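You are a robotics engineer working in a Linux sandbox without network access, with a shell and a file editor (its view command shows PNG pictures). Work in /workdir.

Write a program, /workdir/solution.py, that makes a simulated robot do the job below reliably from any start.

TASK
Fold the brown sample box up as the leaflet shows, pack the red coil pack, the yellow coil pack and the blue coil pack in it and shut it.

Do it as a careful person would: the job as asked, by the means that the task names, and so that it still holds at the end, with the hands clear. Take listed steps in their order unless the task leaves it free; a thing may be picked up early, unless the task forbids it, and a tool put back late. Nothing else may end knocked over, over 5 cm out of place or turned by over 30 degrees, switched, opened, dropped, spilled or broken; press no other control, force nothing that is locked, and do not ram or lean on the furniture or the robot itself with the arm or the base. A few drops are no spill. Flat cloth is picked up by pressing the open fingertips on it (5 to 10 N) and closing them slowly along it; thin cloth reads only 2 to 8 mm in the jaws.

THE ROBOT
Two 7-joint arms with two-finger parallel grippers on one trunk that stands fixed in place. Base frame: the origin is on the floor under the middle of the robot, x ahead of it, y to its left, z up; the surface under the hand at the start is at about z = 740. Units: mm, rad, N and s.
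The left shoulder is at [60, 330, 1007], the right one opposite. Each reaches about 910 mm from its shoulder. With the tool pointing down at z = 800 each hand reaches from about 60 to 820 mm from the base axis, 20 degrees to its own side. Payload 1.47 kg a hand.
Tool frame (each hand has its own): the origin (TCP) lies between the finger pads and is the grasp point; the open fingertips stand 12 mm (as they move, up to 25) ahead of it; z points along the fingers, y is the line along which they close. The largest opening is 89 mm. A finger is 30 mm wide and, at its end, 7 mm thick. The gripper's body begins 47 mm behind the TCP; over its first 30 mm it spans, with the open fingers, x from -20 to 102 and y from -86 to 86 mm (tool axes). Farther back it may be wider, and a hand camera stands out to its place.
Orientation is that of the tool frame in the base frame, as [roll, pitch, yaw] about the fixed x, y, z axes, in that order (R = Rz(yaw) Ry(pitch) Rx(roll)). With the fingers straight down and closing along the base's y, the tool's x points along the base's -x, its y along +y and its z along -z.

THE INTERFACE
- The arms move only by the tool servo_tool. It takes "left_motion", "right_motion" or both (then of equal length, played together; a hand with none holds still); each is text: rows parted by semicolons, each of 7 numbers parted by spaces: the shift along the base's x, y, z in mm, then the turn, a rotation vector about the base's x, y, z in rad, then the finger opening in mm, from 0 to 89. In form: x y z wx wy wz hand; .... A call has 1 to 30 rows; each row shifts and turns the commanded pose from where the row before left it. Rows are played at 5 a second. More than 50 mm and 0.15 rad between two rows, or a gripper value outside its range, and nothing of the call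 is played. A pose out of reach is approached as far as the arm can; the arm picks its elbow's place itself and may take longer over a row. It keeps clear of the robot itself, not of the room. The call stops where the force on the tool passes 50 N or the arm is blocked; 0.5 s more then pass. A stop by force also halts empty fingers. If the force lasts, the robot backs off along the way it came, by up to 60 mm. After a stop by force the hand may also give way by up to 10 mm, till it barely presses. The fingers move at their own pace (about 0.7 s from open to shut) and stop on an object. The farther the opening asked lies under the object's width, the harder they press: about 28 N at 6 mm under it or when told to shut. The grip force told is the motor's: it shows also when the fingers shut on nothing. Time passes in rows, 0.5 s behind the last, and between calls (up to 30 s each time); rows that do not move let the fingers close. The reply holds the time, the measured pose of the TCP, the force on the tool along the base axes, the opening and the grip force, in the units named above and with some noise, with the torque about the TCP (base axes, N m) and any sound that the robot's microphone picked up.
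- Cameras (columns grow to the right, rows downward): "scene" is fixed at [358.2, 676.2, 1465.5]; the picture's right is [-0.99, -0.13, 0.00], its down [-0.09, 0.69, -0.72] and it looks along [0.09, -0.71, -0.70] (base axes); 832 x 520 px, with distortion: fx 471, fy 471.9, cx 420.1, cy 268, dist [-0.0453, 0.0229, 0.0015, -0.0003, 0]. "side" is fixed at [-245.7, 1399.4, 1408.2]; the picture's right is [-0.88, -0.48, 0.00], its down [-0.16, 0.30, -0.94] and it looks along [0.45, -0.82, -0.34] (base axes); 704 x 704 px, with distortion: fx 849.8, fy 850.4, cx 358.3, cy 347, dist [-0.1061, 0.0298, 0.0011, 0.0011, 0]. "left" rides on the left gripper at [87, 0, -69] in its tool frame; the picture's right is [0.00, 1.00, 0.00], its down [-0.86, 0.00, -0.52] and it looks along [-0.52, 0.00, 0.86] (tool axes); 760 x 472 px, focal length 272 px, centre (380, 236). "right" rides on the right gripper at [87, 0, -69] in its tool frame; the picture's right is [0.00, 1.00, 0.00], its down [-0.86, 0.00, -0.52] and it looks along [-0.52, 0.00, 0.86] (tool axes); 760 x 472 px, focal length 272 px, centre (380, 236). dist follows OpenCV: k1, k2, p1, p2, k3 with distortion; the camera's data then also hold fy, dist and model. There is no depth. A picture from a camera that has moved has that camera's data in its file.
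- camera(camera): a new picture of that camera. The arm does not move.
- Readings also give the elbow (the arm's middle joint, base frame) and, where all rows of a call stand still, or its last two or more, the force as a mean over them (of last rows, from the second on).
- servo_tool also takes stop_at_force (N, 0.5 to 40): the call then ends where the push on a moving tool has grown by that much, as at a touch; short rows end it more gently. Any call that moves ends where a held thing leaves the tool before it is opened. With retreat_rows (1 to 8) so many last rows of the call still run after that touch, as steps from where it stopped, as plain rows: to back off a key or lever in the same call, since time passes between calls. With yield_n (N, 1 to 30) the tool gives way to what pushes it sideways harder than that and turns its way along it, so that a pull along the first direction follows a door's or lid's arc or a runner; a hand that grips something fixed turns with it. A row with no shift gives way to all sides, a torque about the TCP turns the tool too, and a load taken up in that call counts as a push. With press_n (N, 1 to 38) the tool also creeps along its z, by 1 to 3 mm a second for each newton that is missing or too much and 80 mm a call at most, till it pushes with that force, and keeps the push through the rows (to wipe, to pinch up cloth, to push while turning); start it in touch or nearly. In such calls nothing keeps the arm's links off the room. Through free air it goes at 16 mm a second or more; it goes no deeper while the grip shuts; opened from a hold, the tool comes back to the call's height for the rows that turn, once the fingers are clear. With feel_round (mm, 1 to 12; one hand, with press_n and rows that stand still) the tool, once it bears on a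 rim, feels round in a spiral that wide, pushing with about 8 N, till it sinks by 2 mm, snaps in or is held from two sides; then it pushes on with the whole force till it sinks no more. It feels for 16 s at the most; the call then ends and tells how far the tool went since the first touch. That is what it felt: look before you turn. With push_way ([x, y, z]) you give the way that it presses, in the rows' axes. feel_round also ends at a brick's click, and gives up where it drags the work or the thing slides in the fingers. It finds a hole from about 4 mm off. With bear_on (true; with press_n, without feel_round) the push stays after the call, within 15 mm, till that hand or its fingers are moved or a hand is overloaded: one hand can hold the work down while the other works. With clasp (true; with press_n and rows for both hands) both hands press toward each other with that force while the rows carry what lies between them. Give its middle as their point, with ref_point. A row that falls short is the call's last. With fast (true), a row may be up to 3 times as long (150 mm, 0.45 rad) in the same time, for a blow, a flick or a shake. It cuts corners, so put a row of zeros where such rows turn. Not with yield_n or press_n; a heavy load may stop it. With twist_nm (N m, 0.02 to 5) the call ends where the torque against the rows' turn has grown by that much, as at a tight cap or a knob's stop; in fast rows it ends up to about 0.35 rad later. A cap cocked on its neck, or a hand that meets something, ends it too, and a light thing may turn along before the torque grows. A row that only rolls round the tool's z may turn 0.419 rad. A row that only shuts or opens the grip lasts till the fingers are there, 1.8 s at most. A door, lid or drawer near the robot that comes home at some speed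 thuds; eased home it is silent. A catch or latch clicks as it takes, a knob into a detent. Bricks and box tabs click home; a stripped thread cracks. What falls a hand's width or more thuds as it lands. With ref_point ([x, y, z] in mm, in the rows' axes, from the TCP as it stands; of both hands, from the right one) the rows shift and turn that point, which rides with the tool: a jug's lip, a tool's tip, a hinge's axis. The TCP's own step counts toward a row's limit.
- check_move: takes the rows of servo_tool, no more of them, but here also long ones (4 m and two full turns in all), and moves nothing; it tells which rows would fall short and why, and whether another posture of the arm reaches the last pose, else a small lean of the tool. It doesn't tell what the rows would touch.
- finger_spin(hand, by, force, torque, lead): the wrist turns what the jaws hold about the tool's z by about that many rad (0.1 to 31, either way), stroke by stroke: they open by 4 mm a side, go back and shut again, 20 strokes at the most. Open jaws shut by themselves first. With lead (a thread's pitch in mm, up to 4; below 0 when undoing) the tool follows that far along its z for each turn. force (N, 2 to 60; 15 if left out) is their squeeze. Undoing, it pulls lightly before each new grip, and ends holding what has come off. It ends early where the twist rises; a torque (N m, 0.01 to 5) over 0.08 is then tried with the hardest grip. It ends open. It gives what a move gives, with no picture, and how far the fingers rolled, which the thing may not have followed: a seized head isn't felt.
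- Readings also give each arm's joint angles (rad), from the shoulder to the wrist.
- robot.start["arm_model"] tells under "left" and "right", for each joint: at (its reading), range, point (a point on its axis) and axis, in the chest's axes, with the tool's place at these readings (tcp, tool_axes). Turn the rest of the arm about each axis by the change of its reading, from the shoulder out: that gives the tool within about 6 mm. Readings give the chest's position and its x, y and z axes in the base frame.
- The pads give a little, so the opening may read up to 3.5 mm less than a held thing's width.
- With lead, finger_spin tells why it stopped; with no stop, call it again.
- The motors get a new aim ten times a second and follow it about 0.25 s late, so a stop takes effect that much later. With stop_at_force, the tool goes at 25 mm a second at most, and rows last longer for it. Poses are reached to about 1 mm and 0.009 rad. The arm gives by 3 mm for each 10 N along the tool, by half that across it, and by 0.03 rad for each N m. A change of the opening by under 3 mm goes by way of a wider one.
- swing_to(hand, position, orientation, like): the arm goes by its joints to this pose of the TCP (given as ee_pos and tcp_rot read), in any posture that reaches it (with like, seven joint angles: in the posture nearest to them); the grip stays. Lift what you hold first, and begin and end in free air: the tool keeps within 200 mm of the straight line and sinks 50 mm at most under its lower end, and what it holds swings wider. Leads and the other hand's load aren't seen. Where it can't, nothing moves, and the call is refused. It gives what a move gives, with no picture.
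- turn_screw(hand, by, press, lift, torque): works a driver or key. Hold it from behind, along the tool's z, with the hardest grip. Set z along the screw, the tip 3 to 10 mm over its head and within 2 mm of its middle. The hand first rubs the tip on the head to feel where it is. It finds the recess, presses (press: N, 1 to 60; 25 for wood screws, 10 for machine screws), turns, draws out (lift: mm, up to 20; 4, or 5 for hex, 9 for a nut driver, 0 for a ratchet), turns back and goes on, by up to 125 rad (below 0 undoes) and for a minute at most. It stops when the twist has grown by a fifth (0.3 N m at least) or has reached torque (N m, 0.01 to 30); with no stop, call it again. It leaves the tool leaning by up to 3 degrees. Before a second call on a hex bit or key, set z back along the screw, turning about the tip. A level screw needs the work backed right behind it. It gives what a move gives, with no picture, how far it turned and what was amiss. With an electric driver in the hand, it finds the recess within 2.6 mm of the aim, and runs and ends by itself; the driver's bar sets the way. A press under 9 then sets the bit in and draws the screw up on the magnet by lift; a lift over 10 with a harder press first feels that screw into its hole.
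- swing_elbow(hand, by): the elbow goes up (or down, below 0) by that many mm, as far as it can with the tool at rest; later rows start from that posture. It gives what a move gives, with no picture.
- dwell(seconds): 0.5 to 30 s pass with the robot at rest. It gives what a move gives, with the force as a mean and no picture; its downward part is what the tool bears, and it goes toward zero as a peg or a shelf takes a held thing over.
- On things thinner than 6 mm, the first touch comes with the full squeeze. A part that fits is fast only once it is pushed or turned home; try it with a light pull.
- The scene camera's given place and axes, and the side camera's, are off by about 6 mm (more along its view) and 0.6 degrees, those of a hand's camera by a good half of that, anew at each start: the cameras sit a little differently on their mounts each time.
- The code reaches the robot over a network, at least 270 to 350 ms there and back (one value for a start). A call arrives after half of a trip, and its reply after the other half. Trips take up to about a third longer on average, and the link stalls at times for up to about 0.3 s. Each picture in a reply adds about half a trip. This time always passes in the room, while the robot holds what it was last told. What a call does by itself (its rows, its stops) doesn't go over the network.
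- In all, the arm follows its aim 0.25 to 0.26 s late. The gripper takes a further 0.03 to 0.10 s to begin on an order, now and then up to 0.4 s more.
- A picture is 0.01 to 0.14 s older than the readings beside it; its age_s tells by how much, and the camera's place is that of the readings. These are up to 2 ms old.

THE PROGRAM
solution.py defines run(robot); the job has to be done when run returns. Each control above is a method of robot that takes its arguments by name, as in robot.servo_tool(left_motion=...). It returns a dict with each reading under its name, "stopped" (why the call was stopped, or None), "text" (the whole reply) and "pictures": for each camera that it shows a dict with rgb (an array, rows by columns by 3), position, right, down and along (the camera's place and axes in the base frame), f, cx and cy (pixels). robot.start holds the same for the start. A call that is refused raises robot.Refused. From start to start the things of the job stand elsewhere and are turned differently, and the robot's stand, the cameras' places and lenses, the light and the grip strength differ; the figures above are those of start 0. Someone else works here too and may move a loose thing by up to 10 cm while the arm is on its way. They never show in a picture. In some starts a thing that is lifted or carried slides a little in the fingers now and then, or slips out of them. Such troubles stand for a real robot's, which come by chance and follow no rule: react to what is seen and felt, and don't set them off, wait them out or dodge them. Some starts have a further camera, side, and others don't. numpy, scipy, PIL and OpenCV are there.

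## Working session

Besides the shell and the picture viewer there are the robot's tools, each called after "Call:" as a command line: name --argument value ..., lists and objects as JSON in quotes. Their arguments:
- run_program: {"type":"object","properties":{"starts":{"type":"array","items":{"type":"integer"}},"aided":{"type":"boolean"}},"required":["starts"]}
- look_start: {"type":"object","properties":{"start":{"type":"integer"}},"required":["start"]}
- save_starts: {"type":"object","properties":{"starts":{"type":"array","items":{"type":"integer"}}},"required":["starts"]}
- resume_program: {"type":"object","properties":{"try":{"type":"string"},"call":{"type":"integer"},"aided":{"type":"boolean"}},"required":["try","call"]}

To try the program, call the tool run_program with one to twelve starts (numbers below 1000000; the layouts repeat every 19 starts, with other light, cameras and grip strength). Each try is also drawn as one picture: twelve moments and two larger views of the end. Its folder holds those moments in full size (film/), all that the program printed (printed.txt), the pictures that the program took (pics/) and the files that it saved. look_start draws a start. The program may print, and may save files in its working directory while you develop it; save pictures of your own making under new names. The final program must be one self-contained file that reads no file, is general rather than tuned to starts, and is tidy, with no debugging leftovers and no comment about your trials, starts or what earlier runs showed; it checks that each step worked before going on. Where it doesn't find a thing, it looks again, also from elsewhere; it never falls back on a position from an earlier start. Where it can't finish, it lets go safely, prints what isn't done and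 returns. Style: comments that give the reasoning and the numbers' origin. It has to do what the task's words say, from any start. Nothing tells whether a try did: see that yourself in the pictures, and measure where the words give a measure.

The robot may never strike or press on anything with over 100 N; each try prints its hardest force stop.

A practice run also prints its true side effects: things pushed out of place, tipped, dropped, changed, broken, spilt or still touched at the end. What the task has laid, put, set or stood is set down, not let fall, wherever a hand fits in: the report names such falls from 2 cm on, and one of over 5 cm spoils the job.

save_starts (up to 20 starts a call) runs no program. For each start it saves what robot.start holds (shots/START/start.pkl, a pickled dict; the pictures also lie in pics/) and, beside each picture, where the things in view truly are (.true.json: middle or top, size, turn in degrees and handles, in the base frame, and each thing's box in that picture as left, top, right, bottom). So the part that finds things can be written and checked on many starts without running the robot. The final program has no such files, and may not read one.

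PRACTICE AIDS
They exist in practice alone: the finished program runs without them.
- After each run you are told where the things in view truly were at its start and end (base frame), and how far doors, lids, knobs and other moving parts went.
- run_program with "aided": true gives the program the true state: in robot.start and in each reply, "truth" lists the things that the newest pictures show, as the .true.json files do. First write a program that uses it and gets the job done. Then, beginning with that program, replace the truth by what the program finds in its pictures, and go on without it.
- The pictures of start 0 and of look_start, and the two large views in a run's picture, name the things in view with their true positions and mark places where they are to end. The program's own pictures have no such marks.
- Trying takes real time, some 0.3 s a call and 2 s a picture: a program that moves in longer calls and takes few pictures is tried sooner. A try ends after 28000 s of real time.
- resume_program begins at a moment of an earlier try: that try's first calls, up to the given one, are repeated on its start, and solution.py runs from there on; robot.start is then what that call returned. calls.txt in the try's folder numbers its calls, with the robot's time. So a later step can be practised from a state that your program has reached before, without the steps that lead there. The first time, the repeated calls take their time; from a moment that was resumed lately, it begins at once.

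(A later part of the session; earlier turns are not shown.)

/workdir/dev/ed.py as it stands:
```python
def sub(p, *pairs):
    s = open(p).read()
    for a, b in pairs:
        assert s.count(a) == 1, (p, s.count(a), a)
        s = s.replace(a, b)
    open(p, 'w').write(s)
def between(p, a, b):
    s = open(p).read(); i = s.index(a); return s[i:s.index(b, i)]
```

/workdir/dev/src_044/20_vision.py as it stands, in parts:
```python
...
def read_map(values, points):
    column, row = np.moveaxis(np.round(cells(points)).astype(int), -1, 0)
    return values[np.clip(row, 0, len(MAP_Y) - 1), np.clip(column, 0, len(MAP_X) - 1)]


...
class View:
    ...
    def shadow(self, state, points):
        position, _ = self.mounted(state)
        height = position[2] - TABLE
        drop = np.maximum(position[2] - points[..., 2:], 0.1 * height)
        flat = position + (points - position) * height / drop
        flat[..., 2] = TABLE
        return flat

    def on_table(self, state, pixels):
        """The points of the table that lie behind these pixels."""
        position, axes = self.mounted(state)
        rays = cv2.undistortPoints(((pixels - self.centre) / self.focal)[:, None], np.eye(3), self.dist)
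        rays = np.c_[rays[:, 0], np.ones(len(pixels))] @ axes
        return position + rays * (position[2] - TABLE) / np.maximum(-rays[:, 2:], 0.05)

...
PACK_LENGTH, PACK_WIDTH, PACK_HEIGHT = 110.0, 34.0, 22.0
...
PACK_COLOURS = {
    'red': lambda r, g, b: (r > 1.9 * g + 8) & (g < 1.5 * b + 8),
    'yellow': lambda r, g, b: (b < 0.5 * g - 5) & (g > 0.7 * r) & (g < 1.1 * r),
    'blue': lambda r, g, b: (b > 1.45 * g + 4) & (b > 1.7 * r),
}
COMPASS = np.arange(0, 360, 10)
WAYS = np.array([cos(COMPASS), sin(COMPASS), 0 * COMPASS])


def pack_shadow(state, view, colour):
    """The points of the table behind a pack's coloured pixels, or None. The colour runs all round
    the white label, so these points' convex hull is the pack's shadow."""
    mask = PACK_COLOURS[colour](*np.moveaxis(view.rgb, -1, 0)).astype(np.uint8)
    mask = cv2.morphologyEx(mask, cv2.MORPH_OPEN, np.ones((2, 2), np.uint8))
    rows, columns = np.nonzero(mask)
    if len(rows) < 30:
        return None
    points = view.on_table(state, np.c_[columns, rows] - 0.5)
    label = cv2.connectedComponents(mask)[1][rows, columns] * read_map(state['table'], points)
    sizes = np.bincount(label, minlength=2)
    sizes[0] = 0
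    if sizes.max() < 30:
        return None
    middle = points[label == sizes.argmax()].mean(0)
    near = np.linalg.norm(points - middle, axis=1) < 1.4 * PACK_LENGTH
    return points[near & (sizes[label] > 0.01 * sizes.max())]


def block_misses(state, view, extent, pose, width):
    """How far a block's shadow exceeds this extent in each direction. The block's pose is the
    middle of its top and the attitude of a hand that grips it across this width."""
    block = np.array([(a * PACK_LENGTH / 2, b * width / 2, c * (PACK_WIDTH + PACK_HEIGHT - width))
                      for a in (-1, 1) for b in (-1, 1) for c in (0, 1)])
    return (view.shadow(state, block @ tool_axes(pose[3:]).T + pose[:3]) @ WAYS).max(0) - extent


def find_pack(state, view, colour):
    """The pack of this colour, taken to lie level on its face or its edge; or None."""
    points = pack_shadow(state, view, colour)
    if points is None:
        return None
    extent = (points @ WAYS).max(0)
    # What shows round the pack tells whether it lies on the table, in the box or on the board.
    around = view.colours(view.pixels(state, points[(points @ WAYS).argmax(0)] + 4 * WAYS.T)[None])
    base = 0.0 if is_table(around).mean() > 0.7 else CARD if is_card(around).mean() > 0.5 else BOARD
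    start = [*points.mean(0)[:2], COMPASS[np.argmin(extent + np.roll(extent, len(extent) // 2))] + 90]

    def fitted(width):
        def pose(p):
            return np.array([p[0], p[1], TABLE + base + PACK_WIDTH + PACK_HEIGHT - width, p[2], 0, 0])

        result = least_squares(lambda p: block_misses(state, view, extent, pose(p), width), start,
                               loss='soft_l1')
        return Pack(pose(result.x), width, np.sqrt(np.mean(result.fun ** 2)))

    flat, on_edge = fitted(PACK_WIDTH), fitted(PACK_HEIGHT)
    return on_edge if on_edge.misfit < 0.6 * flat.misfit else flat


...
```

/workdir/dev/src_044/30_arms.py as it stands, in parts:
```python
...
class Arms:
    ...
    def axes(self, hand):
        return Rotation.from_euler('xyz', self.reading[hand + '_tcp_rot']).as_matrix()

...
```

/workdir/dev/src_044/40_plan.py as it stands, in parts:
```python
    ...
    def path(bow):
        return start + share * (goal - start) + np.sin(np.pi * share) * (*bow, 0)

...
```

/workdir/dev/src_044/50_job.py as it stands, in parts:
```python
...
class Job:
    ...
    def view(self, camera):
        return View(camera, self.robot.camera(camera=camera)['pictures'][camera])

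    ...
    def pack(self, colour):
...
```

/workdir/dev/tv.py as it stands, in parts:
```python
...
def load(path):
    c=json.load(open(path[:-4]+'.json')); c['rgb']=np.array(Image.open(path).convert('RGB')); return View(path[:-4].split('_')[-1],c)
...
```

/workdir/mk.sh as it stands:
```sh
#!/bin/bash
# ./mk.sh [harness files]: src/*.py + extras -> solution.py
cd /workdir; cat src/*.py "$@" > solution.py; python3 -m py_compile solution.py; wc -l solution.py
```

```bash
cd /workdir; cat dev/pk.py | head -60; cat dev/harness.py | head -90; grep -hE "PACK|pack" runs/042_start311/log.txt | sed -e 's/J\[[^]]*\]//g' | cut -c1-200 | head -30; cat runs/044_start402/pics/458_right.json; ls shots | wc -l; nproc
```

```text
import sys, json, glob, numpy as np, cv2
sys.path.insert(0,'/workdir')
src=''.join(open(f).read() for f in sorted(glob.glob('/workdir/src/*.py'))); exec(src)
out=[]
for f in sys.argv[1:]:
    p=json.load(open(f+'.json')); p['rgb']=cv2.imread(f+'.png')[...,::-1]
    v=View('right',p); im=p['rgb'].copy()
    m=np.zeros_like(im)
    for c,col in zip(PACK_COLOURS,((255,0,0),(255,255,0),(0,0,255))):
        m[PACK_COLOURS[c](*np.moveaxis(v.rgb,-1,0))]=col
    out.append(np.hstack([im,m]))
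cv2.imwrite('/workdir/pics/m.png',np.vstack(out)[...,::-1])


# ================= development harness (not part of the final program)
import sys, time, traceback, pickle
_log = open('log.txt', 'w')
_T = {}
def _w(*a):
    print(*a, file=_log, flush=True)
def _short(k): return ''.join(w[0] for w in k.split()) if ' ' in k else k
class _Spy:
    def __init__(s, robot):
        s.r = robot; s.start = robot.start; s.Refused = robot.Refused; s.n = 0; s.t = 0; s.job = None; s.see(robot.start)
    def see(s, r):
        s.t = r.get('t', s.t)
        for t in r.get('truth', []) or []:
            _T[t['name'].replace('brown sample box', 'box').replace('box ', '')] = dict(t, n=s.n)
    def ang(s):
        return ' '.join('%s=%.0f' % (_short(k), t['now']) for k, t in sorted(_T.items()) if 'now' in t and t['n'] == s.n and abs(t['now']) > 0.6)
    def __getattr__(s, name):
        def call(**kw):
            r = getattr(s.r, name)(**kw); s.n += 1; s.see(r)
            if name != 'camera':
                f = sys._getframe(1); st = []
                while f and len(st) < 2:
                    if f.f_code.co_name not in ('move', 'wait', 'place', 'grip', 'carry'): st.append('%s:%d' % (f.f_code.co_name, f.f_lineno))
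                    f = f.f_back
                j = s.job; old = j.arms.reading; j.arms.reading = r; out = ''
                for h in HANDS:
                    if h + '_motion' in kw or kw.get('hand') == h or (name == 'dwell' and j.tip(h)[2] < 200) or h in (j.holding or ()):
                        out += '%s(%.1f,%.1f,%.1f) F(%.1f,%.1f,%.1f) o%.0f ' % (h[0], *j.tip(h), *(turn(Z, -j.box['yaw']) @ j.arms.force(h)), j.arms.opening(h)) + 'J[%s] ' % ' '.join('%.0f' % a for a in np.degrees(r[h + '_joint angles']))
                j.arms.reading = old
                extra = [l for l in r['text'].split('\n') if not l.startswith(('left_', 'right_', 'chest', 't:', 'left joints', 'right joints', 'stops so far'))]
                _w('  %d t%.0f %s %s| %s %s' % (s.n, s.t, st[0], out, s.ang(), ('! ' + ' | '.join(extra)[:170]) if extra else ''))
            return r
        return call
def _place_error(job, spy):
    M = {'back wall': (0, 91.7), 'front wall': (0, -91.6), 'left side': (-86.5, 0), 'right side': (86.5, 0), 'lid': (0, 139.1), 'flap': (0, 312.1)}
    F = panel_frames(job.box); e = []
    for k, m in M.items():
        k2 = 'lid flap' if k == 'flap' else k
        if k2 in _T and _T[k2]['n'] == spy.n:
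            e.append(turn(Z, -job.box['yaw']) @ (F[k][0] @ (*m, 1.5) + F[k][1] - _T[k2]['pivot']))
    return 'err u%.1f v%.1f yaw%.1f' % (*np.mean(e, 0)[:2], job.box['yaw'] - _T['box']['yaw']) if e else ''
_run = run
def run(robot):
    spy = _Spy(robot)
    init, look, survey = Job.__init__, Job.look, Job.survey
    def _init(j, r): spy.job = j; init(j, r)
    def _look(j, cameras, creases=()):
        try: views = look(j, cameras, creases)
        except Failed: _w('LOOK FAILED', spy.n, spy.ang()); pickle.dump({k: v for k, v in j.box.items() if k != 'table'}, open('box_%03d.pkl' % spy.n, 'wb')); raise
        _w('LOOK %d t%.0f %s (%.1f %.1f %.1f) %s %s %s | %s' % (spy.n, spy.t, ''.join(v.camera[0] for v in views), *j.place, agreement(j.box, views), _place_error(j, spy), ' '.join('%s=%.1f' % (_short(k), j.box[k]) for k in creases), spy.ang()))
        pickle.dump({k: v for k, v in j.box.items() if k != 'table'}, open('box_%03d.pkl' % spy.n, 'wb'))
        return views
    def _survey(j):
        survey(j); _w('SURVEY', np.round(j.place, 1), _place_error(j, spy), *[np.round(j.box[c], 2) for c in CAMERA_SPREAD], 'workable', is_workable(j.place, j.room), work_place(j.room))
        pickle.dump({k: v for k, v in j.box.items() if k != 'table'}, open('box_%03d.pkl' % spy.n, 'wb')); cv2.imwrite('table.png', j.box['table'] * 255); cv2.imwrite('room.png', np.clip(128 + 4 * j.room, 0, 255).astype(np.uint8))
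    Job.__init__, Job.look, Job.survey = _init, _look, _survey
    global find_pack, find_leaning_pack
    fp, fl = find_pack, find_leaning_pack
    def _say(p, cam, colour):
        t = _T.get(colour + ' coil pack')
        _w('PACK', spy.n, cam, colour, p and '(%.0f %.0f %.0f) z%.0f lean %.0f %.0f local %s w%.0f m%.1f' % (*p.pose[[0, 1, 3, 2, 4, 5]], np.round(spy.job.local(p.pose[:3])[:2]), p.width, p.misfit), t and (t['centre'], t.get('yaw'), t.get('tilt')))
        return p
    def find_pack(state, view, colour): return _say(fp(state, view, colour), view.camera, colour)
    def find_leaning_pack(state, views, colour, guess): return _say(fl(state, views, colour, guess), 'LEAN', colour)
    hm = Job.has_moved
    def _hm(j, colour, pack):
        bm = block_misses; got = []
        def spy_bm(*a): got.append(bm(*a)); return got[-1]
        globals()['block_misses'] = spy_bm
        r = hm(j, colour, pack); globals()['block_misses'] = bm
        _w('MOVED?', spy.n, colour, r, got and np.round(got[0][j.arms.axes('right')[:, 0] @ WAYS > 0.5][::2]))
        return r
    Job.has_moved = _hm
    fi = Failed.__init__
    def _fi(s, *a): _w('FAILED', *a); fi(s, *a)
    Failed.__init__ = _fi
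    try: _run(spy)
    except Exception: traceback.print_exc(file=_log); _log.flush(); raise
    print('t=%.0f' % spy.t, spy.ang()); _w('END t=%.0f' % spy.t, spy.ang())
PACK 370 right red (598 -358 178) z768 lean 0 0 local [ 240. -480.] w34 m2.3 None
PACK 371 scene red None None
  372 t790 measure_pack:1386 r(240.2,-479.3,121.9) F(-0.2,0.2,0.0) o69  |  
PACK 373 right red (599 -359 178) z768 lean 0 0 local [ 241. -481.] w34 m1.9 None
  390 t822 pack:1481 r(-1.1,-46.4,151.9) F(-0.2,0.6,-0.1) o88  |  
PACK 391 right red (371 81 179) z765 lean 0 0 local [  0. -48.] w34 m1.1 None
PACK 395 right yellow (604 -295 170) z768 lean 0 0 local [ 244. -416.] w34 m10.0 None
PACK 396 scene yellow None None
  397 t834 measure_pack:1386 r(243.9,-418.5,126.0) F(0.3,-1.2,0.1) o70  |  
PACK 398 right yellow (605 -293 172) z768 lean 0 0 local [ 244. -415.] w34 m2.0 None
  415 t866 pack:1481 r(-0.4,7.3,151.9) F(-0.3,-0.6,-0.8) o89  |  
PACK 416 right yellow (371 135 179) z765 lean 0 0 local [-1.  6.] w34 m0.9 None
PACK 421 right blue (609 -226 178) z768 lean 0 0 local [ 247. -348.] w34 m2.7 None
PACK 422 scene blue None None
  423 t881 measure_pack:1386 r(245.8,-347.7,126.1) F(0.1,-0.5,-0.5) o70  |  
PACK 424 right blue (609 -227 177) z768 lean 0 0 local [ 247. -349.] w34 m1.3 None
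  441 t913 pack:1481 r(1.1,58.2,149.7) F(0.4,-0.2,0.2) o89  |  
PACK 442 right blue (373 188 178) z765 lean 0 0 local [-1. 60.] w34 m1.6 None
{"position": [515.7, -231.4, 954.3], "right": [-0.8639, 0.5037, -0.0011], "down": [0.4318, 0.7416, 0.5134], "along": [0.2594, 0.443, -0.8582], "f": 272.3, "cx": 380.0, "cy": 236.0, "age_s": 0.02}19
2
```

```bash
cd /workdir; cat > dev/pset.py <<'E'
"""dataset of pack pictures: (run dir, file, colour, kind, state)"""
import sys, json, glob, re, os, pickle, numpy as np, cv2
src=''.join(open(f).read() for f in sorted(glob.glob('/workdir/dev/src_044/*.py'))); OLD={}; exec(src,OLD)
items=[]
for d in sorted(glob.glob('runs/03[467]_*')+glob.glob('runs/04[02]_*')):
    if not os.path.exists(d+'/log.txt') or not os.path.exists(d+'/table.png'): continue
    pk=sorted(glob.glob(d+'/box_*.pkl')); st=pickle.load(open(pk[-1],'rb'))
    st['table']=(cv2.imread(d+'/table.png',0)>0).astype(np.uint8)
    last=''
    for l in open(d+'/log.txt'):
        if l.startswith('  '): last=l.split()[2].split(':')[0]
        m=re.match(r'PACK (\d+) (right|scene) (\w+) ',l)
        if m:
            kind={'measure_pack':'close','pack':'inbox'}.get(last,'seek')
            f='%s/pics/%03d_%s'%(d,int(m[1]),m[2])
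            if os.path.exists(f+'.png'): items.append((f,m[2],m[3],kind,st))
        m=re.match(r'MOVED\? (\d+) (\w+)',l)
        if m:
            f='%s/pics/%03d_right'%(d,int(m[1]))
            if os.path.exists(f+'.png'): items.append((f,'right',m[2],'moved',st))
# run 044 has no log: tell the kinds by the camera's height and what is under it
for d in sorted(glob.glob('runs/044_*')):
    st=OLD['first_guess'](); st['table']=OLD['painted']([np.array([(260,-650,0),(800,-650,0),(800,600,0),(260,600,0)],float)])
    for f in sorted(glob.glob(d+'/pics/*_right.json')):
        n=int(os.path.basename(f)[:3]); p=json.load(open(f)); f=f[:-5]
        if n<330: continue
        z=p['position'][2]
        p['rgb']=cv2.imread(f+'.png')[...,::-1]; v=OLD['View']('right',p)
        tcp=np.array(p['position'])+(-87*(-0.86*np.array(p['down'])-0.52*np.array(p['along'])))
        if 945<z<962 and p['position'][1]<0 and tcp[1]<-20:
            c=[(np.linalg.norm(k.pose[:2]-tcp[:2]),c) for c in OLD['PACK_COLOURS'] for k in [OLD['find_pack'](st,v,c)] if k]
            if c and min(c)[0]<45: items.append((f,'right',min(c)[1],'close',st))
pickle.dump(items,open('dev/pset.pkl','wb'))
import collections; print(collections.Counter((i[3],i[1],i[2]) for i in items)); print(sum('044' in i[0] for i in items))
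E
python3 dev/pset.py
```

```text
Counter({('close', 'right', 'yellow'): 42, ('close', 'right', 'blue'): 22, ('seek', 'right', 'blue'): 12, ('inbox', 'right', 'blue'): 11, ('close', 'right', 'red'): 11, ('moved', 'right', 'blue'): 9, ('seek', 'scene', 'blue'): 8, ('inbox', 'right', 'yellow'): 5, ('moved', 'right', 'yellow'): 3})
60
```

```bash
cd /workdir; d=runs/042_start311; grep -c camera $d/calls.txt; ls $d/pics/*.png | wc -l; grep camera $d/calls.txt | tail -22 | tr '\n' ';'; echo; ls $d/pics/*.png | tail -22 | xargs -n1 basename | tr '\n' ' '; ls $d/pics/*.png | head -8| xargs -n1 basename | tr '\n' ' '
```

```text
89
93
402 839.9 s camera;408 852.9 s camera;409 853.5 s camera;416 866.7 s camera;421 876.1 s camera;422 876.7 s camera;424 881.1 s camera;428 886.2 s camera;434 899.3 s camera;435 899.8 s camera;442 913.4 s camera;444 917.2 s camera;445 917.7 s camera;446 918.2 s camera;448 924.8 s camera;449 925.4 s camera;463 964.8 s camera;464 965.3 s camera;465 965.8 s camera;482 1027.5 s camera;483 1028.1 s camera;484 1028.6 s camera;
452_right.png 458_left.png 459_right.png 466_right.png 472_right.png 473_scene.png 475_right.png 479_right.png 485_left.png 486_right.png 493_right.png 495_scene.png 496_left.png 497_right.png 499_left.png 500_right.png 514_scene.png 515_left.png 516_right.png 534_scene.png 535_left.png 536_right.png 000_left.png 000_right.png 000_scene.png 000_side.png 008_left.png 009_right.png 012_left.png 013_right.png 
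```

```bash
cd /workdir; python3 - <<'E'
exec(open('dev/ed.py').read())
sub('dev/pset.py',("    last=''\n","""    last=''
    cams=[int(l.split()[0]) for l in open(d+'/calls.txt') if l.strip().endswith('camera')]
    fs=[f[:-4] for f in sorted(glob.glob(d+'/pics/*.png')) if not os.path.basename(f).startswith('000')]
    if len(fs)!=len(cams): print('skip',d,len(fs),len(cams)); continue
    F=dict(zip(cams,fs))
"""),("f='%s/pics/%03d_%s'%(d,int(m[1]),m[2])","f=F.get(int(m[1]),'x'); f=f if f.endswith(m[2]) else F.get(int(m[1])-1,'x')"),("f='%s/pics/%03d_right'%(d,int(m[1]))","f=F.get(int(m[1]),'x')"))
E
python3 dev/pset.py
```

```text
Counter({('close', 'right', 'yellow'): 74, ('seek', 'right', 'blue'): 47, ('seek', 'right', 'red'): 46, ('seek', 'right', 'yellow'): 46, ('close', 'right', 'red'): 44, ('close', 'right', 'blue'): 44, ('seek', 'scene', 'blue'): 41, ('seek', 'scene', 'red'): 40, ('seek', 'scene', 'yellow'): 40, ('inbox', 'right', 'red'): 39, ('inbox', 'right', 'yellow'): 39, ('inbox', 'right', 'blue'): 39, ('moved', 'right', 'blue'): 27, ('moved', 'right', 'red'): 25, ('moved', 'right', 'yellow'): 25})
60
```

```bash
cd /workdir; cat > dev/pstat.py <<'E'
import sys, json, glob, pickle, numpy as np, cv2
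src=''.join(open(f).read() for f in sorted(glob.glob('/workdir/dev/src_044/*.py'))); OLD={}; exec(src,OLD)
items=pickle.load(open('dev/pset.pkl','rb'))
R={}
for f,cam,c,kind,st in items:
    if kind not in('close','inbox'): continue
    p=json.load(open(f+'.json')); p['rgb']=cv2.imread(f+'.png')[...,::-1]; v=OLD['View'](cam,p)
    h,s,val=np.moveaxis(cv2.cvtColor(v.rgb,cv2.COLOR_RGB2HSV),-1,0); ch=s*val
    if c=='red': h=(h+180)%360-180
    m=OLD['PACK_COLOURS'][c](*np.moveaxis(v.rgb,-1,0)).astype(np.uint8)
    n,l,stt,_=cv2.connectedComponentsWithStats(m); k=1+stt[1:,4].argmax(); m=l==k
    row=[*np.percentile(h[m],(3,50,97)),np.median(ch[m]),np.median(s[m]),np.percentile(ch[m],90)]
    if kind=='inbox':
        ring=(cv2.dilate(m.astype(np.uint8),np.ones((41,41),np.uint8))>0)&~(cv2.dilate(m.astype(np.uint8),np.ones((9,9),np.uint8))>0)&(ch>40)&OLD['is_card'](v.rgb)
        row+=[*np.percentile(h[ring],(50,97)),np.percentile(ch[ring],90),np.percentile(s[ring],90)]
    R.setdefault((kind,c),[]).append(row)
np.set_printoptions(precision=2,suppress=True,linewidth=160)
for k,r in R.items():
    r=np.array(r); print(k,len(r)); print(' min',r.min(0)); print(' med',np.median(r,0)); print(' max',r.max(0))
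E
python3 dev/pstat.py
```

```text
('inbox', 'red') 39
 min [ -1.31  -0.55   7.3   87.34   0.62 100.78  27.69  29.51  41.58   0.28]
 med [  1.13   2.25  10.06 133.4    0.7  147.45  32.51  34.62  63.03   0.41]
 max [  3.2    4.03  12.95 177.83   0.75 189.72  43.86  46.37  89.86   0.5 ]
('inbox', 'yellow') 39
 min [ 37.93  44.07  45.8  116.14   0.62 128.3    9.67  29.53  45.97   0.33]
 med [ 41.47  49.07  52.52 160.68   0.74 179.56  32.6   34.25  65.71   0.42]
 max [ 48.85  59.84  60.22 189.68   0.81 215.6   43.37 359.97 112.99   0.54]
('inbox', 'blue') 39
 min [216.88 220.49 225.46  73.39   0.58  88.    27.48  32.52  51.46   0.36]
 med [222.6  223.7  230.14 103.02   0.67 130.36  33.85  46.73  80.01   0.75]
 max [224.54 225.9  234.06 150.83   0.74 168.79  52.99  60.01 195.54   0.92]
('close', 'red') 44
 min [ -2.6   -0.98   0.71  96.13   0.62 112.69]
 med [  0.99   1.58   4.27 127.69   0.69 150.68]
 max [  2.94   3.47   7.54 176.84   0.76 185.58]
('close', 'yellow') 74
 min [ 41.32  43.66  44.21 114.59   0.58 120.45]
 med [ 48.12  49.92  53.45 155.88   0.71 166.66]
 max [ 53.13  59.87  60.2  197.37   0.83 216.8 ]
('close', 'blue') 44
 min [218.23 221.73 222.69  77.19   0.6   84.05]
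 med [220.42 223.53 224.86 111.53   0.66 134.47]
 max [222.64 225.16 228.75 153.71   0.71 169.56]
```

```bash
cd /workdir; python3 - <<'E'
exec(open('dev/ed.py').read())
sub('src/20_vision.py',
('''COMPASS = np.arange(0, 360, 10)
''','''# How far a pale part's hue may lie from the pack's own. Glare turns yellow toward green and blue
# toward cyan, while the card's hue is some 16 degrees under the yellow's.
PALE_HUES = {'red': (-12, 12), 'yellow': (-7, 20), 'blue': (-18, 12)}
COMPASS = np.arange(0, 360, 10)
'''),
('''def pack_shadow(state, view, colour):
    """The points of the table behind a pack's coloured pixels, or None. The colour runs all round
    the white label, so these points' convex hull is the pack's shadow."""
    mask = PACK_COLOURS[colour](*np.moveaxis(view.rgb, -1, 0)).astype(np.uint8)
    mask = cv2.morphologyEx(mask, cv2.MORPH_OPEN, np.ones((2, 2), np.uint8))
    rows, columns = np.nonzero(mask)
    if len(rows) < 30:
        return None
    points = view.on_table(state, np.c_[columns, rows] - 0.5)
    label = cv2.connectedComponents(mask)[1][rows, columns] * read_map(state['table'], points)
    sizes = np.bincount(label, minlength=2)
    sizes[0] = 0
    if sizes.max() < 30:
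        return None
    middle = points[label == sizes.argmax()].mean(0)
    near = np.linalg.norm(points - middle, axis=1) < 1.4 * PACK_LENGTH
    return points[near & (sizes[label] > 0.01 * sizes.max())]
''','''def patches(state, view, mask):
    """The points of the table behind a mask, with their pixels and the sizes of their patches."""
    mask = cv2.morphologyEx(mask.astype(np.uint8), cv2.MORPH_OPEN, np.ones((2, 2), np.uint8))
    pixels = np.argwhere(mask)
    if len(pixels) < 30:
        return None
    points = view.on_table(state, pixels[:, ::-1] - 0.5)
    label = cv2.connectedComponents(mask)[1][tuple(pixels.T)] * read_map(state['table'], points)
    return points, pixels, label


def pack_shadow(state, view, colour):
    """The points of the table behind a pack's coloured pixels, or None. The colour runs all round
    the white label, so these points' convex hull is the pack's shadow."""
    def patches(mask):
        mask = cv2.morphologyEx(mask.astype(np.uint8), cv2.MORPH_OPEN, np.ones((2, 2), np.uint8))
        return cv2.connectedComponents(mask)[1]

    def behind(mask):
        return view.on_table(state, np.argwhere(mask)[:, ::-1] - 0.5)

    strong = PACK_COLOURS[colour](*np.moveaxis(view.rgb, -1, 0))
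    label = patches(strong)
    if np.count_nonzero(label) < 30:
        return None
    sizes = np.bincount(label[label > 0], read_map(state['table'], behind(label)))
    if sizes.max() < 30:
        return None
    core = label == sizes.argmax()
    # Glare and blur wash the thin rim out, so paler pixels of the core's hue count as well.
    hue, saturation, value = cv2.split(cv2.cvtColor(view.rgb, cv2.COLOR_RGB2HSV))
    own = cv2.cvtColor(np.median(view.rgb[core], 0)[None, None], cv2.COLOR_RGB2HSV)[0, 0]
    off, (least, most) = (hue - own[0] + 180) % 360 - 180, PALE_HUES[colour]
    pale = (least < off) & (off < most) & (saturation * np.minimum(value / own[2], 1) > PALE * own[1])
    label = patches(strong | pale)
    points = behind(label)
    label = label[label > 0]
    near = np.linalg.norm(points - behind(core).mean(0), axis=1) < 1.4 * PACK_LENGTH
    near &= read_map(state['table'], points) > 0
    return points[near & (np.bincount(label)[label] > 0.01 * sizes.max())]
PALE=0.5
'''))
s=open('src/20_vision.py').read()
a=s.index('def patches(state, view, mask)'); b=s.index('def pack_shadow')
open('src/20_vision.py','w').write(s[:a]+s[b:])
E
cat > dev/peval.py <<'E'
import sys, json, glob, pickle, numpy as np, cv2
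def load(g):
    D={}; exec(''.join(open(f).read() for f in sorted(glob.glob(g))),D); return D
OLD,NEW=load('/workdir/dev/src_044/*.py'),load('/workdir/src/*.py')
items=pickle.load(open('dev/pset.pkl','rb'))
def aug(rgb,k):
    x=rgb.astype(np.float32)
    if k=='blur': x=cv2.GaussianBlur(x,(0,0),1.1)
    if k=='bright': x=x*1.25
    if k=='dark': x=x*0.65
    if k=='blue': x=x*(0.94,1,1.07)
    if k=='warm': x=x*(1.06,1,0.93)
    return np.clip(x,0,255)
kinds=sys.argv[1].split(','); augs=sys.argv[2].split(','); pales=[float(a) for a in sys.argv[3].split(',')]
for k in augs:
    R={}
    for f,cam,c,kind,st in items:
        if kind not in kinds: continue
        p=json.load(open(f+'.json')); p['rgb']=aug(cv2.imread(f+'.png')[...,::-1],k); v=OLD['View'](cam,p)
        res=[OLD['find_pack'](st,v,c)]
        for pale in pales:
            NEW['PALE']=pale; res.append(NEW['find_pack'](st,v,c))
        R.setdefault((kind,cam,c),[]).append((f,res))
    for key,r in sorted(R.items()):
        lim={'close':3.5,'inbox':4,'seek':22}[key[0]]
        m=np.array([[x.misfit if x else 99 for x in res] for f,res in r])
        print(k,*key,len(r),' | '.join('med %.1f p90 %.1f bad %d'%(np.median(a),np.percentile(a,90),(a>lim).sum()) for a in m.T))
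        if len(sys.argv)>4:
            for (f,res),a in zip(r,m):
                if a[-1]>lim: print('    ',f,a.round(1))
E
time python3 dev/peval.py close,inbox none 0.6,0.4,0.5 v
```

```text
none close right blue 44 med 1.4 p90 1.7 bad 0 | med 1.2 p90 1.5 bad 0 | med 1.2 p90 1.4 bad 0 | med 1.2 p90 1.4 bad 0
none close right red 44 med 1.8 p90 2.2 bad 0 | med 1.7 p90 2.0 bad 0 | med 1.5 p90 1.7 bad 0 | med 1.6 p90 1.9 bad 0
none close right yellow 74 med 2.1 p90 34.7 bad 30 | med 1.8 p90 3.0 bad 1 | med 1.5 p90 2.7 bad 0 | med 1.7 p90 2.7 bad 0
none inbox right blue 39 med 1.9 p90 2.4 bad 0 | med 1.9 p90 2.4 bad 0 | med 1.8 p90 2.4 bad 0 | med 1.9 p90 2.4 bad 0
none inbox right red 39 med 1.5 p90 1.7 bad 0 | med 1.3 p90 1.6 bad 0 | med 1.2 p90 1.4 bad 0 | med 1.3 p90 1.4 bad 0
none inbox right yellow 39 med 1.1 p90 1.5 bad 0 | med 1.0 p90 1.3 bad 0 | med 0.9 p90 1.1 bad 0 | med 1.0 p90 1.2 bad 0
real	1m13.241s
user	1m10.604s
sys	0m5.468s
```

```bash
cd /workdir; (python3 dev/peval.py close,inbox blur,bright,dark 0.5,0.4,0.33 > dev/pe1.txt &  python3 dev/peval.py close,inbox blue,warm 0.5,0.4,0.33 > dev/pe2.txt; python3 dev/peval.py seek none 0.5,0.4,0.33 >> dev/pe2.txt; wait); cat dev/pe1.txt dev/pe2.txt
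```

```text
blur close right blue 44 med 1.6 p90 1.9 bad 0 | med 1.3 p90 1.6 bad 0 | med 1.3 p90 1.6 bad 0 | med 1.2 p90 1.5 bad 0
blur close right red 44 med 2.1 p90 2.5 bad 3 | med 1.9 p90 2.0 bad 0 | med 1.7 p90 1.9 bad 0 | med 1.5 p90 1.8 bad 0
blur close right yellow 74 med 2.3 p90 35.6 bad 33 | med 1.8 p90 3.3 bad 4 | med 1.7 p90 3.2 bad 3 | med 1.7 p90 3.2 bad 2
blur inbox right blue 39 med 2.1 p90 2.5 bad 0 | med 2.1 p90 2.5 bad 0 | med 2.0 p90 2.4 bad 0 | med 1.9 p90 2.3 bad 0
blur inbox right red 39 med 1.7 p90 2.1 bad 0 | med 1.4 p90 1.6 bad 0 | med 1.3 p90 1.5 bad 0 | med 1.2 p90 1.5 bad 0
blur inbox right yellow 39 med 1.2 p90 1.6 bad 0 | med 0.9 p90 1.2 bad 0 | med 0.8 p90 1.2 bad 0 | med 0.8 p90 1.1 bad 0
bright close right blue 44 med 1.4 p90 1.6 bad 1 | med 1.2 p90 1.4 bad 0 | med 1.2 p90 1.4 bad 0 | med 1.2 p90 1.4 bad 0
bright close right red 44 med 1.8 p90 2.2 bad 0 | med 1.6 p90 1.8 bad 0 | med 1.4 p90 1.7 bad 0 | med 1.3 p90 1.6 bad 0
bright close right yellow 74 med 2.4 p90 37.7 bad 34 | med 1.6 p90 4.7 bad 9 | med 1.4 p90 2.4 bad 0 | med 1.4 p90 2.3 bad 0
bright inbox right blue 39 med 1.9 p90 2.3 bad 0 | med 1.9 p90 2.3 bad 0 | med 1.8 p90 2.3 bad 0 | med 1.8 p90 2.2 bad 0
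bright inbox right red 39 med 1.4 p90 1.7 bad 0 | med 1.2 p90 1.4 bad 0 | med 1.2 p90 1.4 bad 0 | med 1.1 p90 1.4 bad 0
bright inbox right yellow 39 med 1.1 p90 2.1 bad 2 | med 1.0 p90 1.2 bad 0 | med 1.0 p90 1.2 bad 2 | med 1.0 p90 1.2 bad 2
dark close right blue 44 med 1.5 p90 1.8 bad 0 | med 1.3 p90 1.5 bad 0 | med 1.3 p90 1.5 bad 0 | med 1.3 p90 1.5 bad 0
dark close right red 44 med 2.0 p90 2.3 bad 0 | med 1.7 p90 2.0 bad 0 | med 1.6 p90 1.9 bad 0 | med 1.4 p90 1.8 bad 0
dark close right yellow 74 med 2.3 p90 35.4 bad 31 | med 1.8 p90 2.9 bad 0 | med 1.6 p90 2.8 bad 0 | med 1.5 p90 2.8 bad 0
dark inbox right blue 39 med 2.2 p90 2.6 bad 0 | med 2.2 p90 2.6 bad 0 | med 2.1 p90 2.5 bad 0 | med 2.0 p90 2.4 bad 0
dark inbox right red 39 med 1.7 p90 2.1 bad 0 | med 1.4 p90 1.7 bad 0 | med 1.4 p90 1.7 bad 0 | med 1.3 p90 1.5 bad 0
dark inbox right yellow 39 med 1.3 p90 1.7 bad 0 | med 1.1 p90 1.5 bad 0 | med 1.0 p90 1.5 bad 0 | med 1.0 p90 1.3 bad 0
blue close right blue 44 med 1.1 p90 1.3 bad 0 | med 1.0 p90 1.2 bad 0 | med 1.0 p90 1.2 bad 0 | med 1.0 p90 1.2 bad 0
blue close right red 44 med 2.0 p90 2.3 bad 0 | med 1.8 p90 2.1 bad 0 | med 1.6 p90 1.9 bad 0 | med 1.5 p90 1.8 bad 0
blue close right yellow 74 med 2.4 p90 35.7 bad 32 | med 1.8 p90 3.0 bad 1 | med 1.7 p90 3.0 bad 1 | med 1.6 p90 3.0 bad 1
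blue inbox right blue 39 med 1.9 p90 2.3 bad 0 | med 1.9 p90 2.3 bad 0 | med 1.9 p90 2.3 bad 0 | med 1.8 p90 2.3 bad 1
blue inbox right red 39 med 1.7 p90 2.9 bad 0 | med 1.4 p90 2.4 bad 0 | med 1.4 p90 2.3 bad 0 | med 1.4 p90 2.2 bad 0
blue inbox right yellow 39 med 1.4 p90 2.5 bad 0 | med 1.0 p90 1.9 bad 0 | med 1.0 p90 1.8 bad 0 | med 1.0 p90 1.8 bad 0
warm close right blue 44 med 1.7 p90 2.2 bad 0 | med 1.5 p90 1.8 bad 0 | med 1.5 p90 1.8 bad 0 | med 1.4 p90 1.8 bad 0
warm close right red 44 med 1.7 p90 1.9 bad 0 | med 1.5 p90 1.7 bad 0 | med 1.4 p90 1.6 bad 0 | med 1.3 p90 1.5 bad 0
warm close right yellow 74 med 1.8 p90 23.2 bad 30 | med 1.5 p90 2.4 bad 0 | med 1.4 p90 2.3 bad 0 | med 1.3 p90 2.3 bad 0
warm inbox right blue 39 med 2.1 p90 2.6 bad 0 | med 2.1 p90 2.6 bad 0 | med 2.1 p90 2.5 bad 0 | med 2.1 p90 2.5 bad 0
warm inbox right red 39 med 1.3 p90 1.5 bad 0 | med 1.2 p90 1.3 bad 0 | med 1.1 p90 1.3 bad 0 | med 1.1 p90 1.3 bad 0
warm inbox right yellow 39 med 1.1 p90 1.4 bad 0 | med 0.9 p90 1.3 bad 0 | med 0.9 p90 1.4 bad 2 | med 0.9 p90 1.4 bad 2
none seek right blue 47 med 2.7 p90 9.5 bad 0 | med 1.9 p90 2.7 bad 0 | med 1.8 p90 2.6 bad 0 | med 1.6 p90 2.5 bad 0
none seek right red 46 med 4.1 p90 11.1 bad 2 | med 2.6 p90 3.4 bad 0 | med 2.4 p90 3.1 bad 0 | med 2.3 p90 3.0 bad 0
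none seek right yellow 46 med 4.8 p90 10.6 bad 0 | med 2.8 p90 3.2 bad 0 | med 2.4 p90 2.9 bad 0 | med 2.2 p90 2.7 bad 0
none seek scene blue 41 med 11.2 p90 99.0 bad 12 | med 7.5 p90 99.0 bad 12 | med 6.4 p90 99.0 bad 12 | med 6.3 p90 99.0 bad 12
none seek scene red 40 med 13.6 p90 99.0 bad 17 | med 10.7 p90 99.0 bad 14 | med 8.8 p90 99.0 bad 14 | med 8.1 p90 99.0 bad 14
none seek scene yellow 40 med 13.1 p90 99.0 bad 13 | med 9.5 p90 99.0 bad 13 | med 7.2 p90 99.0 bad 13 | med 6.1 p90 99.0 bad 13
```

```bash
cd /workdir; python3 - <<'E'
s=open('src/20_vision.py').read()
a=s.index('def pack_shadow'); b=s.index('def block_misses')
s=s[:a]+'''def pack_shadow(state, view, colour, pale=0.45):
    """The points of the table behind a pack's coloured pixels, or None. The colour runs all round
    the white label, so these points' convex hull is the pack's shadow. Glare and blur wash that
    thin rim out, so pixels of the pack's hue count down to the share `pale` of its saturation."""
    def patches(mask):
        """Numbers the patches of a mask, and gives the points behind their pixels."""
        mask = cv2.morphologyEx(mask.astype(np.uint8), cv2.MORPH_OPEN, np.ones((2, 2), np.uint8))
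        if mask.sum() < 30:
            return np.zeros(1, int), None, None
        points = view.on_table(state, np.argwhere(mask)[:, ::-1] - 0.5)
        label = cv2.connectedComponents(mask)[1][mask > 0] * read_map(state['table'], points)
        return label, points, view.rgb[mask > 0]

    strong = PACK_COLOURS[colour](*np.moveaxis(view.rgb, -1, 0))
    label, points, rgb = patches(strong)
    core = label == np.bincount(label, label > 0).argmax()
    if np.count_nonzero(label[core]) < 30:
        return None
    middle = points[core].mean(0)
    own = cv2.cvtColor(np.median(rgb[core], 0)[None, None], cv2.COLOR_RGB2HSV)[0, 0]
    hue, saturation, value = cv2.split(cv2.cvtColor(view.rgb, cv2.COLOR_RGB2HSV))
    off, (least, most) = (hue - own[0] + 180) % 360 - 180, PALE_HUES[colour]
    strength = saturation / own[1] * np.minimum(value / own[2], 1)
    label, points, _ = patches(strong | (least < off) & (off < most) & (strength > pale))
    near = np.linalg.norm(points - middle, axis=1) < 1.4 * PACK_LENGTH
    return points[near & (np.bincount(label, label > 0)[label] > 0.01 * core.sum())]


'''+s[b:]
old=s[s.index('def find_pack('):s.index('    extent = (points @ WAYS).max(0)\n    # What shows')]
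s=s.replace(old,'''def find_pack(state, view, colour):
    """The pack of this colour, or None. How pale its rim may be without the card getting mixed up
    with it depends on the light, so the outline that suits a pack's size best is taken."""
    shadows = [pack_shadow(state, view, colour, pale) for pale in (0.35, 0.5, 0.7)]
    return min((level_pack(state, view, points) for points in shadows if points is not None),
               key=lambda pack: pack.misfit, default=None)


def level_pack(state, view, points):
    """The pack that casts this shadow, taken to lie level on its face or its edge."""
''')
open('src/20_vision.py','w').write(s)
E
sed -n '/^def pack_shadow/,/^def find_leaning/p' src/20_vision.py | tail -45
(python3 dev/peval.py close,inbox none,blur,bright 0 v > dev/pe1.txt &  python3 dev/peval.py close,inbox blue,warm 0 v > dev/pe2.txt; python3 dev/peval.py seek none 0 >> dev/pe2.txt; wait); cat dev/pe1.txt dev/pe2.txt
```

```text
    hue, saturation, value = cv2.split(cv2.cvtColor(view.rgb, cv2.COLOR_RGB2HSV))
    off, (least, most) = (hue - own[0] + 180) % 360 - 180, PALE_HUES[colour]
    strength = saturation / own[1] * np.minimum(value / own[2], 1)
    label, points, _ = patches(strong | (least < off) & (off < most) & (strength > pale))
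    near = np.linalg.norm(points - middle, axis=1) < 1.4 * PACK_LENGTH
    return points[near & (np.bincount(label, label > 0)[label] > 0.01 * core.sum())]


def block_misses(state, view, extent, pose, width):
    """How far a block's shadow exceeds this extent in each direction. The block's pose is the
    middle of its top and the attitude of a hand that grips it across this width."""
    block = np.array([(a * PACK_LENGTH / 2, b * width / 2, c * (PACK_WIDTH + PACK_HEIGHT - width))
                      for a in (-1, 1) for b in (-1, 1) for c in (0, 1)])
    return (view.shadow(state, block @ tool_axes(pose[3:]).T + pose[:3]) @ WAYS).max(0) - extent


def find_pack(state, view, colour):
    """The pack of this colour, or None. How pale its rim may be without the card getting mixed up
    with it depends on the light, so the outline that suits a pack's size best is taken."""
    shadows = [pack_shadow(state, view, colour, pale) for pale in (0.35, 0.5, 0.7)]
    return min((level_pack(state, view, points) for points in shadows if points is not None),
               key=lambda pack: pack.misfit, default=None)


def level_pack(state, view, points):
    """The pack that casts this shadow, taken to lie level on its face or its edge."""
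    extent = (points @ WAYS).max(0)
    # What shows round the pack tells whether it lies on the table, in the box or on the board.
    around = view.colours(view.pixels(state, points[(points @ WAYS).argmax(0)] + 4 * WAYS.T)[None])
    base = 0.0 if is_table(around).mean() > 0.7 else CARD if is_card(around).mean() > 0.5 else BOARD
    start = [*points.mean(0)[:2], COMPASS[np.argmin(extent + np.roll(extent, len(extent) // 2))] + 90]

    def fitted(width):
        def pose(p):
            return np.array([p[0], p[1], TABLE + base + PACK_WIDTH + PACK_HEIGHT - width, p[2], 0, 0])

        result = least_squares(lambda p: block_misses(state, view, extent, pose(p), width), start,
                               loss='soft_l1')
        return Pack(pose(result.x), width, np.sqrt(np.mean(result.fun ** 2)))

    flat, on_edge = fitted(PACK_WIDTH), fitted(PACK_HEIGHT)
    return on_edge if on_edge.misfit < 0.6 * flat.misfit else flat


def find_leaning_pack(state, views, colour, guess):
none close right blue 44 med 1.4 p90 1.7 bad 0 | med 1.2 p90 1.4 bad 0
none close right red 44 med 1.8 p90 2.2 bad 0 | med 1.4 p90 1.6 bad 0
none close right yellow 74 med 2.1 p90 34.7 bad 30 | med 1.4 p90 2.7 bad 0
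none inbox right blue 39 med 1.9 p90 2.4 bad 0 | med 1.8 p90 2.3 bad 0
none inbox right red 39 med 1.5 p90 1.7 bad 0 | med 1.2 p90 1.4 bad 0
none inbox right yellow 39 med 1.1 p90 1.5 bad 0 | med 0.9 p90 1.1 bad 0
blur close right blue 44 med 1.6 p90 1.9 bad 0 | med 1.3 p90 1.5 bad 0
blur close right red 44 med 2.1 p90 2.5 bad 3 | med 1.5 p90 1.8 bad 0
blur close right yellow 74 med 2.3 p90 35.6 bad 33 | med 1.7 p90 3.2 bad 2
     runs/044_start402/pics/508_right [36.9  3.6]
     runs/044_start405/pics/466_right [37.2  3.8]
blur inbox right blue 39 med 2.1 p90 2.5 bad 0 | med 1.9 p90 2.3 bad 0
blur inbox right red 39 med 1.7 p90 2.1 bad 0 | med 1.2 p90 1.5 bad 0
blur inbox right yellow 39 med 1.2 p90 1.6 bad 0 | med 0.8 p90 1.1 bad 0
bright close right blue 44 med 1.4 p90 1.6 bad 1 | med 1.2 p90 1.4 bad 0
bright close right red 44 med 1.8 p90 2.2 bad 0 | med 1.3 p90 1.6 bad 0
bright close right yellow 74 med 2.4 p90 37.7 bad 34 | med 1.4 p90 2.4 bad 0
bright inbox right blue 39 med 1.9 p90 2.3 bad 0 | med 1.8 p90 2.2 bad 0
bright inbox right red 39 med 1.4 p90 1.7 bad 0 | med 1.1 p90 1.4 bad 0
bright inbox right yellow 39 med 1.1 p90 2.1 bad 2 | med 1.0 p90 1.2 bad 0
blue close right blue 44 med 1.1 p90 1.3 bad 0 | med 1.0 p90 1.2 bad 0
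blue close right red 44 med 2.0 p90 2.3 bad 0 | med 1.6 p90 1.9 bad 0
blue close right yellow 74 med 2.4 p90 35.7 bad 32 | med 1.6 p90 3.0 bad 1
     runs/044_start405/pics/466_right [36.9  3.6]
blue inbox right blue 39 med 1.9 p90 2.3 bad 0 | med 1.9 p90 2.3 bad 0
blue inbox right red 39 med 1.7 p90 2.9 bad 0 | med 1.4 p90 2.3 bad 0
blue inbox right yellow 39 med 1.4 p90 2.5 bad 0 | med 1.0 p90 1.8 bad 0
warm close right blue 44 med 1.7 p90 2.2 bad 0 | med 1.4 p90 1.8 bad 0
warm close right red 44 med 1.7 p90 1.9 bad 0 | med 1.3 p90 1.5 bad 0
warm close right yellow 74 med 1.8 p90 23.2 bad 30 | med 1.3 p90 2.3 bad 0
warm inbox right blue 39 med 2.1 p90 2.6 bad 0 | med 2.1 p90 2.5 bad 0
warm inbox right red 39 med 1.3 p90 1.5 bad 0 | med 1.1 p90 1.3 bad 0
warm inbox right yellow 39 med 1.1 p90 1.4 bad 0 | med 0.9 p90 1.3 bad 0
none seek right blue 47 med 2.7 p90 9.5 bad 0 | med 1.7 p90 2.5 bad 0
none seek right red 46 med 4.1 p90 11.1 bad 2 | med 2.3 p90 3.0 bad 0
none seek right yellow 46 med 4.8 p90 10.6 bad 0 | med 2.3 p90 2.8 bad 0
none seek scene blue 41 med 11.2 p90 99.0 bad 12 | med 6.4 p90 99.0 bad 12
none seek scene red 40 med 13.6 p90 99.0 bad 17 | med 8.2 p90 99.0 bad 14
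none seek scene yellow 40 med 13.1 p90 99.0 bad 13 | med 6.4 p90 99.0 bad 13
```

```bash
cd /workdir; cat > dev/pmov.py <<'E'
import sys, json, glob, pickle, numpy as np, cv2
def load(g):
    D={}; exec(''.join(open(f).read() for f in sorted(glob.glob(g))),D); return D
OLD,NEW=load('/workdir/dev/src_044/*.py'),load('/workdir/src/*.py')
items=pickle.load(open('dev/pset.pkl','rb'))
def V(f,cam):
    p=json.load(open(f+'.json')); p['rgb']=cv2.imread(f+'.png')[...,::-1]; return OLD['View'](cam,p)
out=[];d=[]
for a,b in zip(items,items[1:]):
    if b[3]=='moved' and a[3]=='close':
        st=b[4]; va,vb=V(*a[:2]),V(*b[:2]); x=-0.86*vb.axes[1]-0.52*vb.axes[2]; row=[]; ps=[]
        for M in (OLD,NEW):
            p=M['find_pack'](st,va,a[2]); pts=M['pack_shadow'](st,vb,b[2]); ps.append(p.pose)
            row.append(np.abs(M['block_misses'](st,vb,(pts@M['WAYS']).max(0),p.pose,p.width)[x@M['WAYS']>0.5]).max())
        out.append(row); d.append(ps[1]-ps[0])
out=np.array(out); print(len(out),np.percentile(out,(50,90,100),axis=0).round(1)); d=np.array(d); d[:,3]=(d[:,3]+90)%180-90; print(np.abs(d).max(0).round(1))
E
python3 dev/pmov.py; ./mk.sh; ls shots | tr '\n' ' '
```

```text
77 [[2.  1.6]
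 [2.5 2. ]
 [3.4 2.7]]
[0.9 1.  0.  0.6 0.  0. ]
1614 solution.py
0 1 10 11 12 13 14 15 16 17 18 2 3 4 5 6 7 8 9 
```

Call:
save_starts --starts '[500,501,502,503,504,505,506,507,508,509,510,511,512,513,514,515,516,517,518,519]'

```text
shots/500: start.pkl, pics/000_scene.true.json, pics/000_right.true.json, pics/000_left.true.json, pics/000_side.true.json
shots/501: start.pkl, pics/000_scene.true.json, pics/000_right.true.json, pics/000_left.true.json, pics/000_side.true.json
shots/502: start.pkl, pics/000_scene.true.json, pics/000_right.true.json, pics/000_left.true.json, pics/000_side.true.json
shots/503: start.pkl, pics/000_scene.true.json, pics/000_right.true.json, pics/000_left.true.json, pics/000_side.true.json
shots/504: start.pkl, pics/000_scene.true.json, pics/000_right.true.json, pics/000_left.true.json, pics/000_side.true.json
shots/505: start.pkl, pics/000_scene.true.json, pics/000_right.true.json, pics/000_left.true.json, pics/000_side.true.json
shots/506: start.pkl, pics/000_scene.true.json, pics/000_right.true.json, pics/000_left.true.json, pics/000_side.true.json
shots/507: start.pkl, pics/000_scene.true.json, pics/000_right.true.json, pics/000_left.true.json, pics/000_side.true.json
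shots/508: start.pkl, pics/000_scene.true.json, pics/000_right.true.json, pics/000_left.true.json, pics/000_side.true.json
shots/509: start.pkl, pics/000_scene.true.json, pics/000_right.true.json, pics/000_left.true.json, pics/000_side.true.json
shots/510: start.pkl, pics/000_scene.true.json, pics/000_right.true.json, pics/000_left.true.json, pics/000_side.true.json
shots/511: start.pkl, pics/000_scene.true.json, pics/000_right.true.json, pics/000_left.true.json, pics/000_side.true.json
shots/512: start.pkl, pics/000_scene.true.json, pics/000_right.true.json, pics/000_left.true.json, pics/000_side.true.json
shots/513: start.pkl, pics/000_scene.true.json, pics/000_right.true.json, pics/000_left.true.json, pics/000_side.true.json
shots/514: start.pkl, pics/000_scene.true.json, pics/000_right.true.json, pics/000_left.true.json, pics/000_side.true.json
shots/515: start.pkl, pics/000_scene.true.json, pics/000_right.true.json, pics/000_left.true.json, pics/000_side.true.json
shots/516: start.pkl, pics/000_scene.true.json, pics/000_right.true.json, pics/000_left.true.json, pics/000_side.true.json
shots/517: start.pkl, pics/000_scene.true.json, pics/000_right.true.json, pics/000_left.true.json, pics/000_side.true.json
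shots/518: start.pkl, pics/000_scene.true.json, pics/000_right.true.json, pics/000_left.true.json, pics/000_side.true.json
shots/519: start.pkl, pics/000_scene.true.json, pics/000_right.true.json, pics/000_left.true.json, pics/000_side.true.json
```

Call:
save_starts --starts '[520,521,522,523,524,525,526,527,528,529,530,531,532,533,534,535,536,537,538,539]'

```text
shots/520: start.pkl, pics/000_scene.true.json, pics/000_right.true.json, pics/000_left.true.json, pics/000_side.true.json
shots/521: start.pkl, pics/000_scene.true.json, pics/000_right.true.json, pics/000_left.true.json, pics/000_side.true.json
shots/522: start.pkl, pics/000_scene.true.json, pics/000_right.true.json, pics/000_left.true.json, pics/000_side.true.json
shots/523: start.pkl, pics/000_scene.true.json, pics/000_right.true.json, pics/000_left.true.json, pics/000_side.true.json
shots/524: start.pkl, pics/000_scene.true.json, pics/000_right.true.json, pics/000_left.true.json, pics/000_side.true.json
shots/525: start.pkl, pics/000_scene.true.json, pics/000_right.true.json, pics/000_left.true.json, pics/000_side.true.json
shots/526: start.pkl, pics/000_scene.true.json, pics/000_right.true.json, pics/000_left.true.json, pics/000_side.true.json
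shots/527: start.pkl, pics/000_scene.true.json, pics/000_right.true.json, pics/000_left.true.json, pics/000_side.true.json
shots/528: start.pkl, pics/000_scene.true.json, pics/000_right.true.json, pics/000_left.true.json, pics/000_side.true.json
shots/529: start.pkl, pics/000_scene.true.json, pics/000_right.true.json, pics/000_left.true.json, pics/000_side.true.json
shots/530: start.pkl, pics/000_scene.true.json, pics/000_right.true.json, pics/000_left.true.json, pics/000_side.true.json
shots/531: start.pkl, pics/000_scene.true.json, pics/000_right.true.json, pics/000_left.true.json, pics/000_side.true.json
shots/532: start.pkl, pics/000_scene.true.json, pics/000_right.true.json, pics/000_left.true.json, pics/000_side.true.json
shots/533: start.pkl, pics/000_scene.true.json, pics/000_right.true.json, pics/000_left.true.json, pics/000_side.true.json
shots/534: start.pkl, pics/000_scene.true.json, pics/000_right.true.json, pics/000_left.true.json, pics/000_side.true.json
shots/535: start.pkl, pics/000_scene.true.json, pics/000_right.true.json, pics/000_left.true.json, pics/000_side.true.json
shots/536: start.pkl, pics/000_scene.true.json, pics/000_right.true.json, pics/000_left.true.json, pics/000_side.true.json
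shots/537: start.pkl, pics/000_scene.true.json, pics/000_right.true.json, pics/000_left.true.json, pics/000_side.true.json
shots/538: start.pkl, pics/000_scene.true.json, pics/000_right.true.json, pics/000_left.true.json, pics/000_side.true.json
shots/539: start.pkl, pics/000_scene.true.json, pics/000_right.true.json, pics/000_left.true.json, pics/000_side.true.json
```

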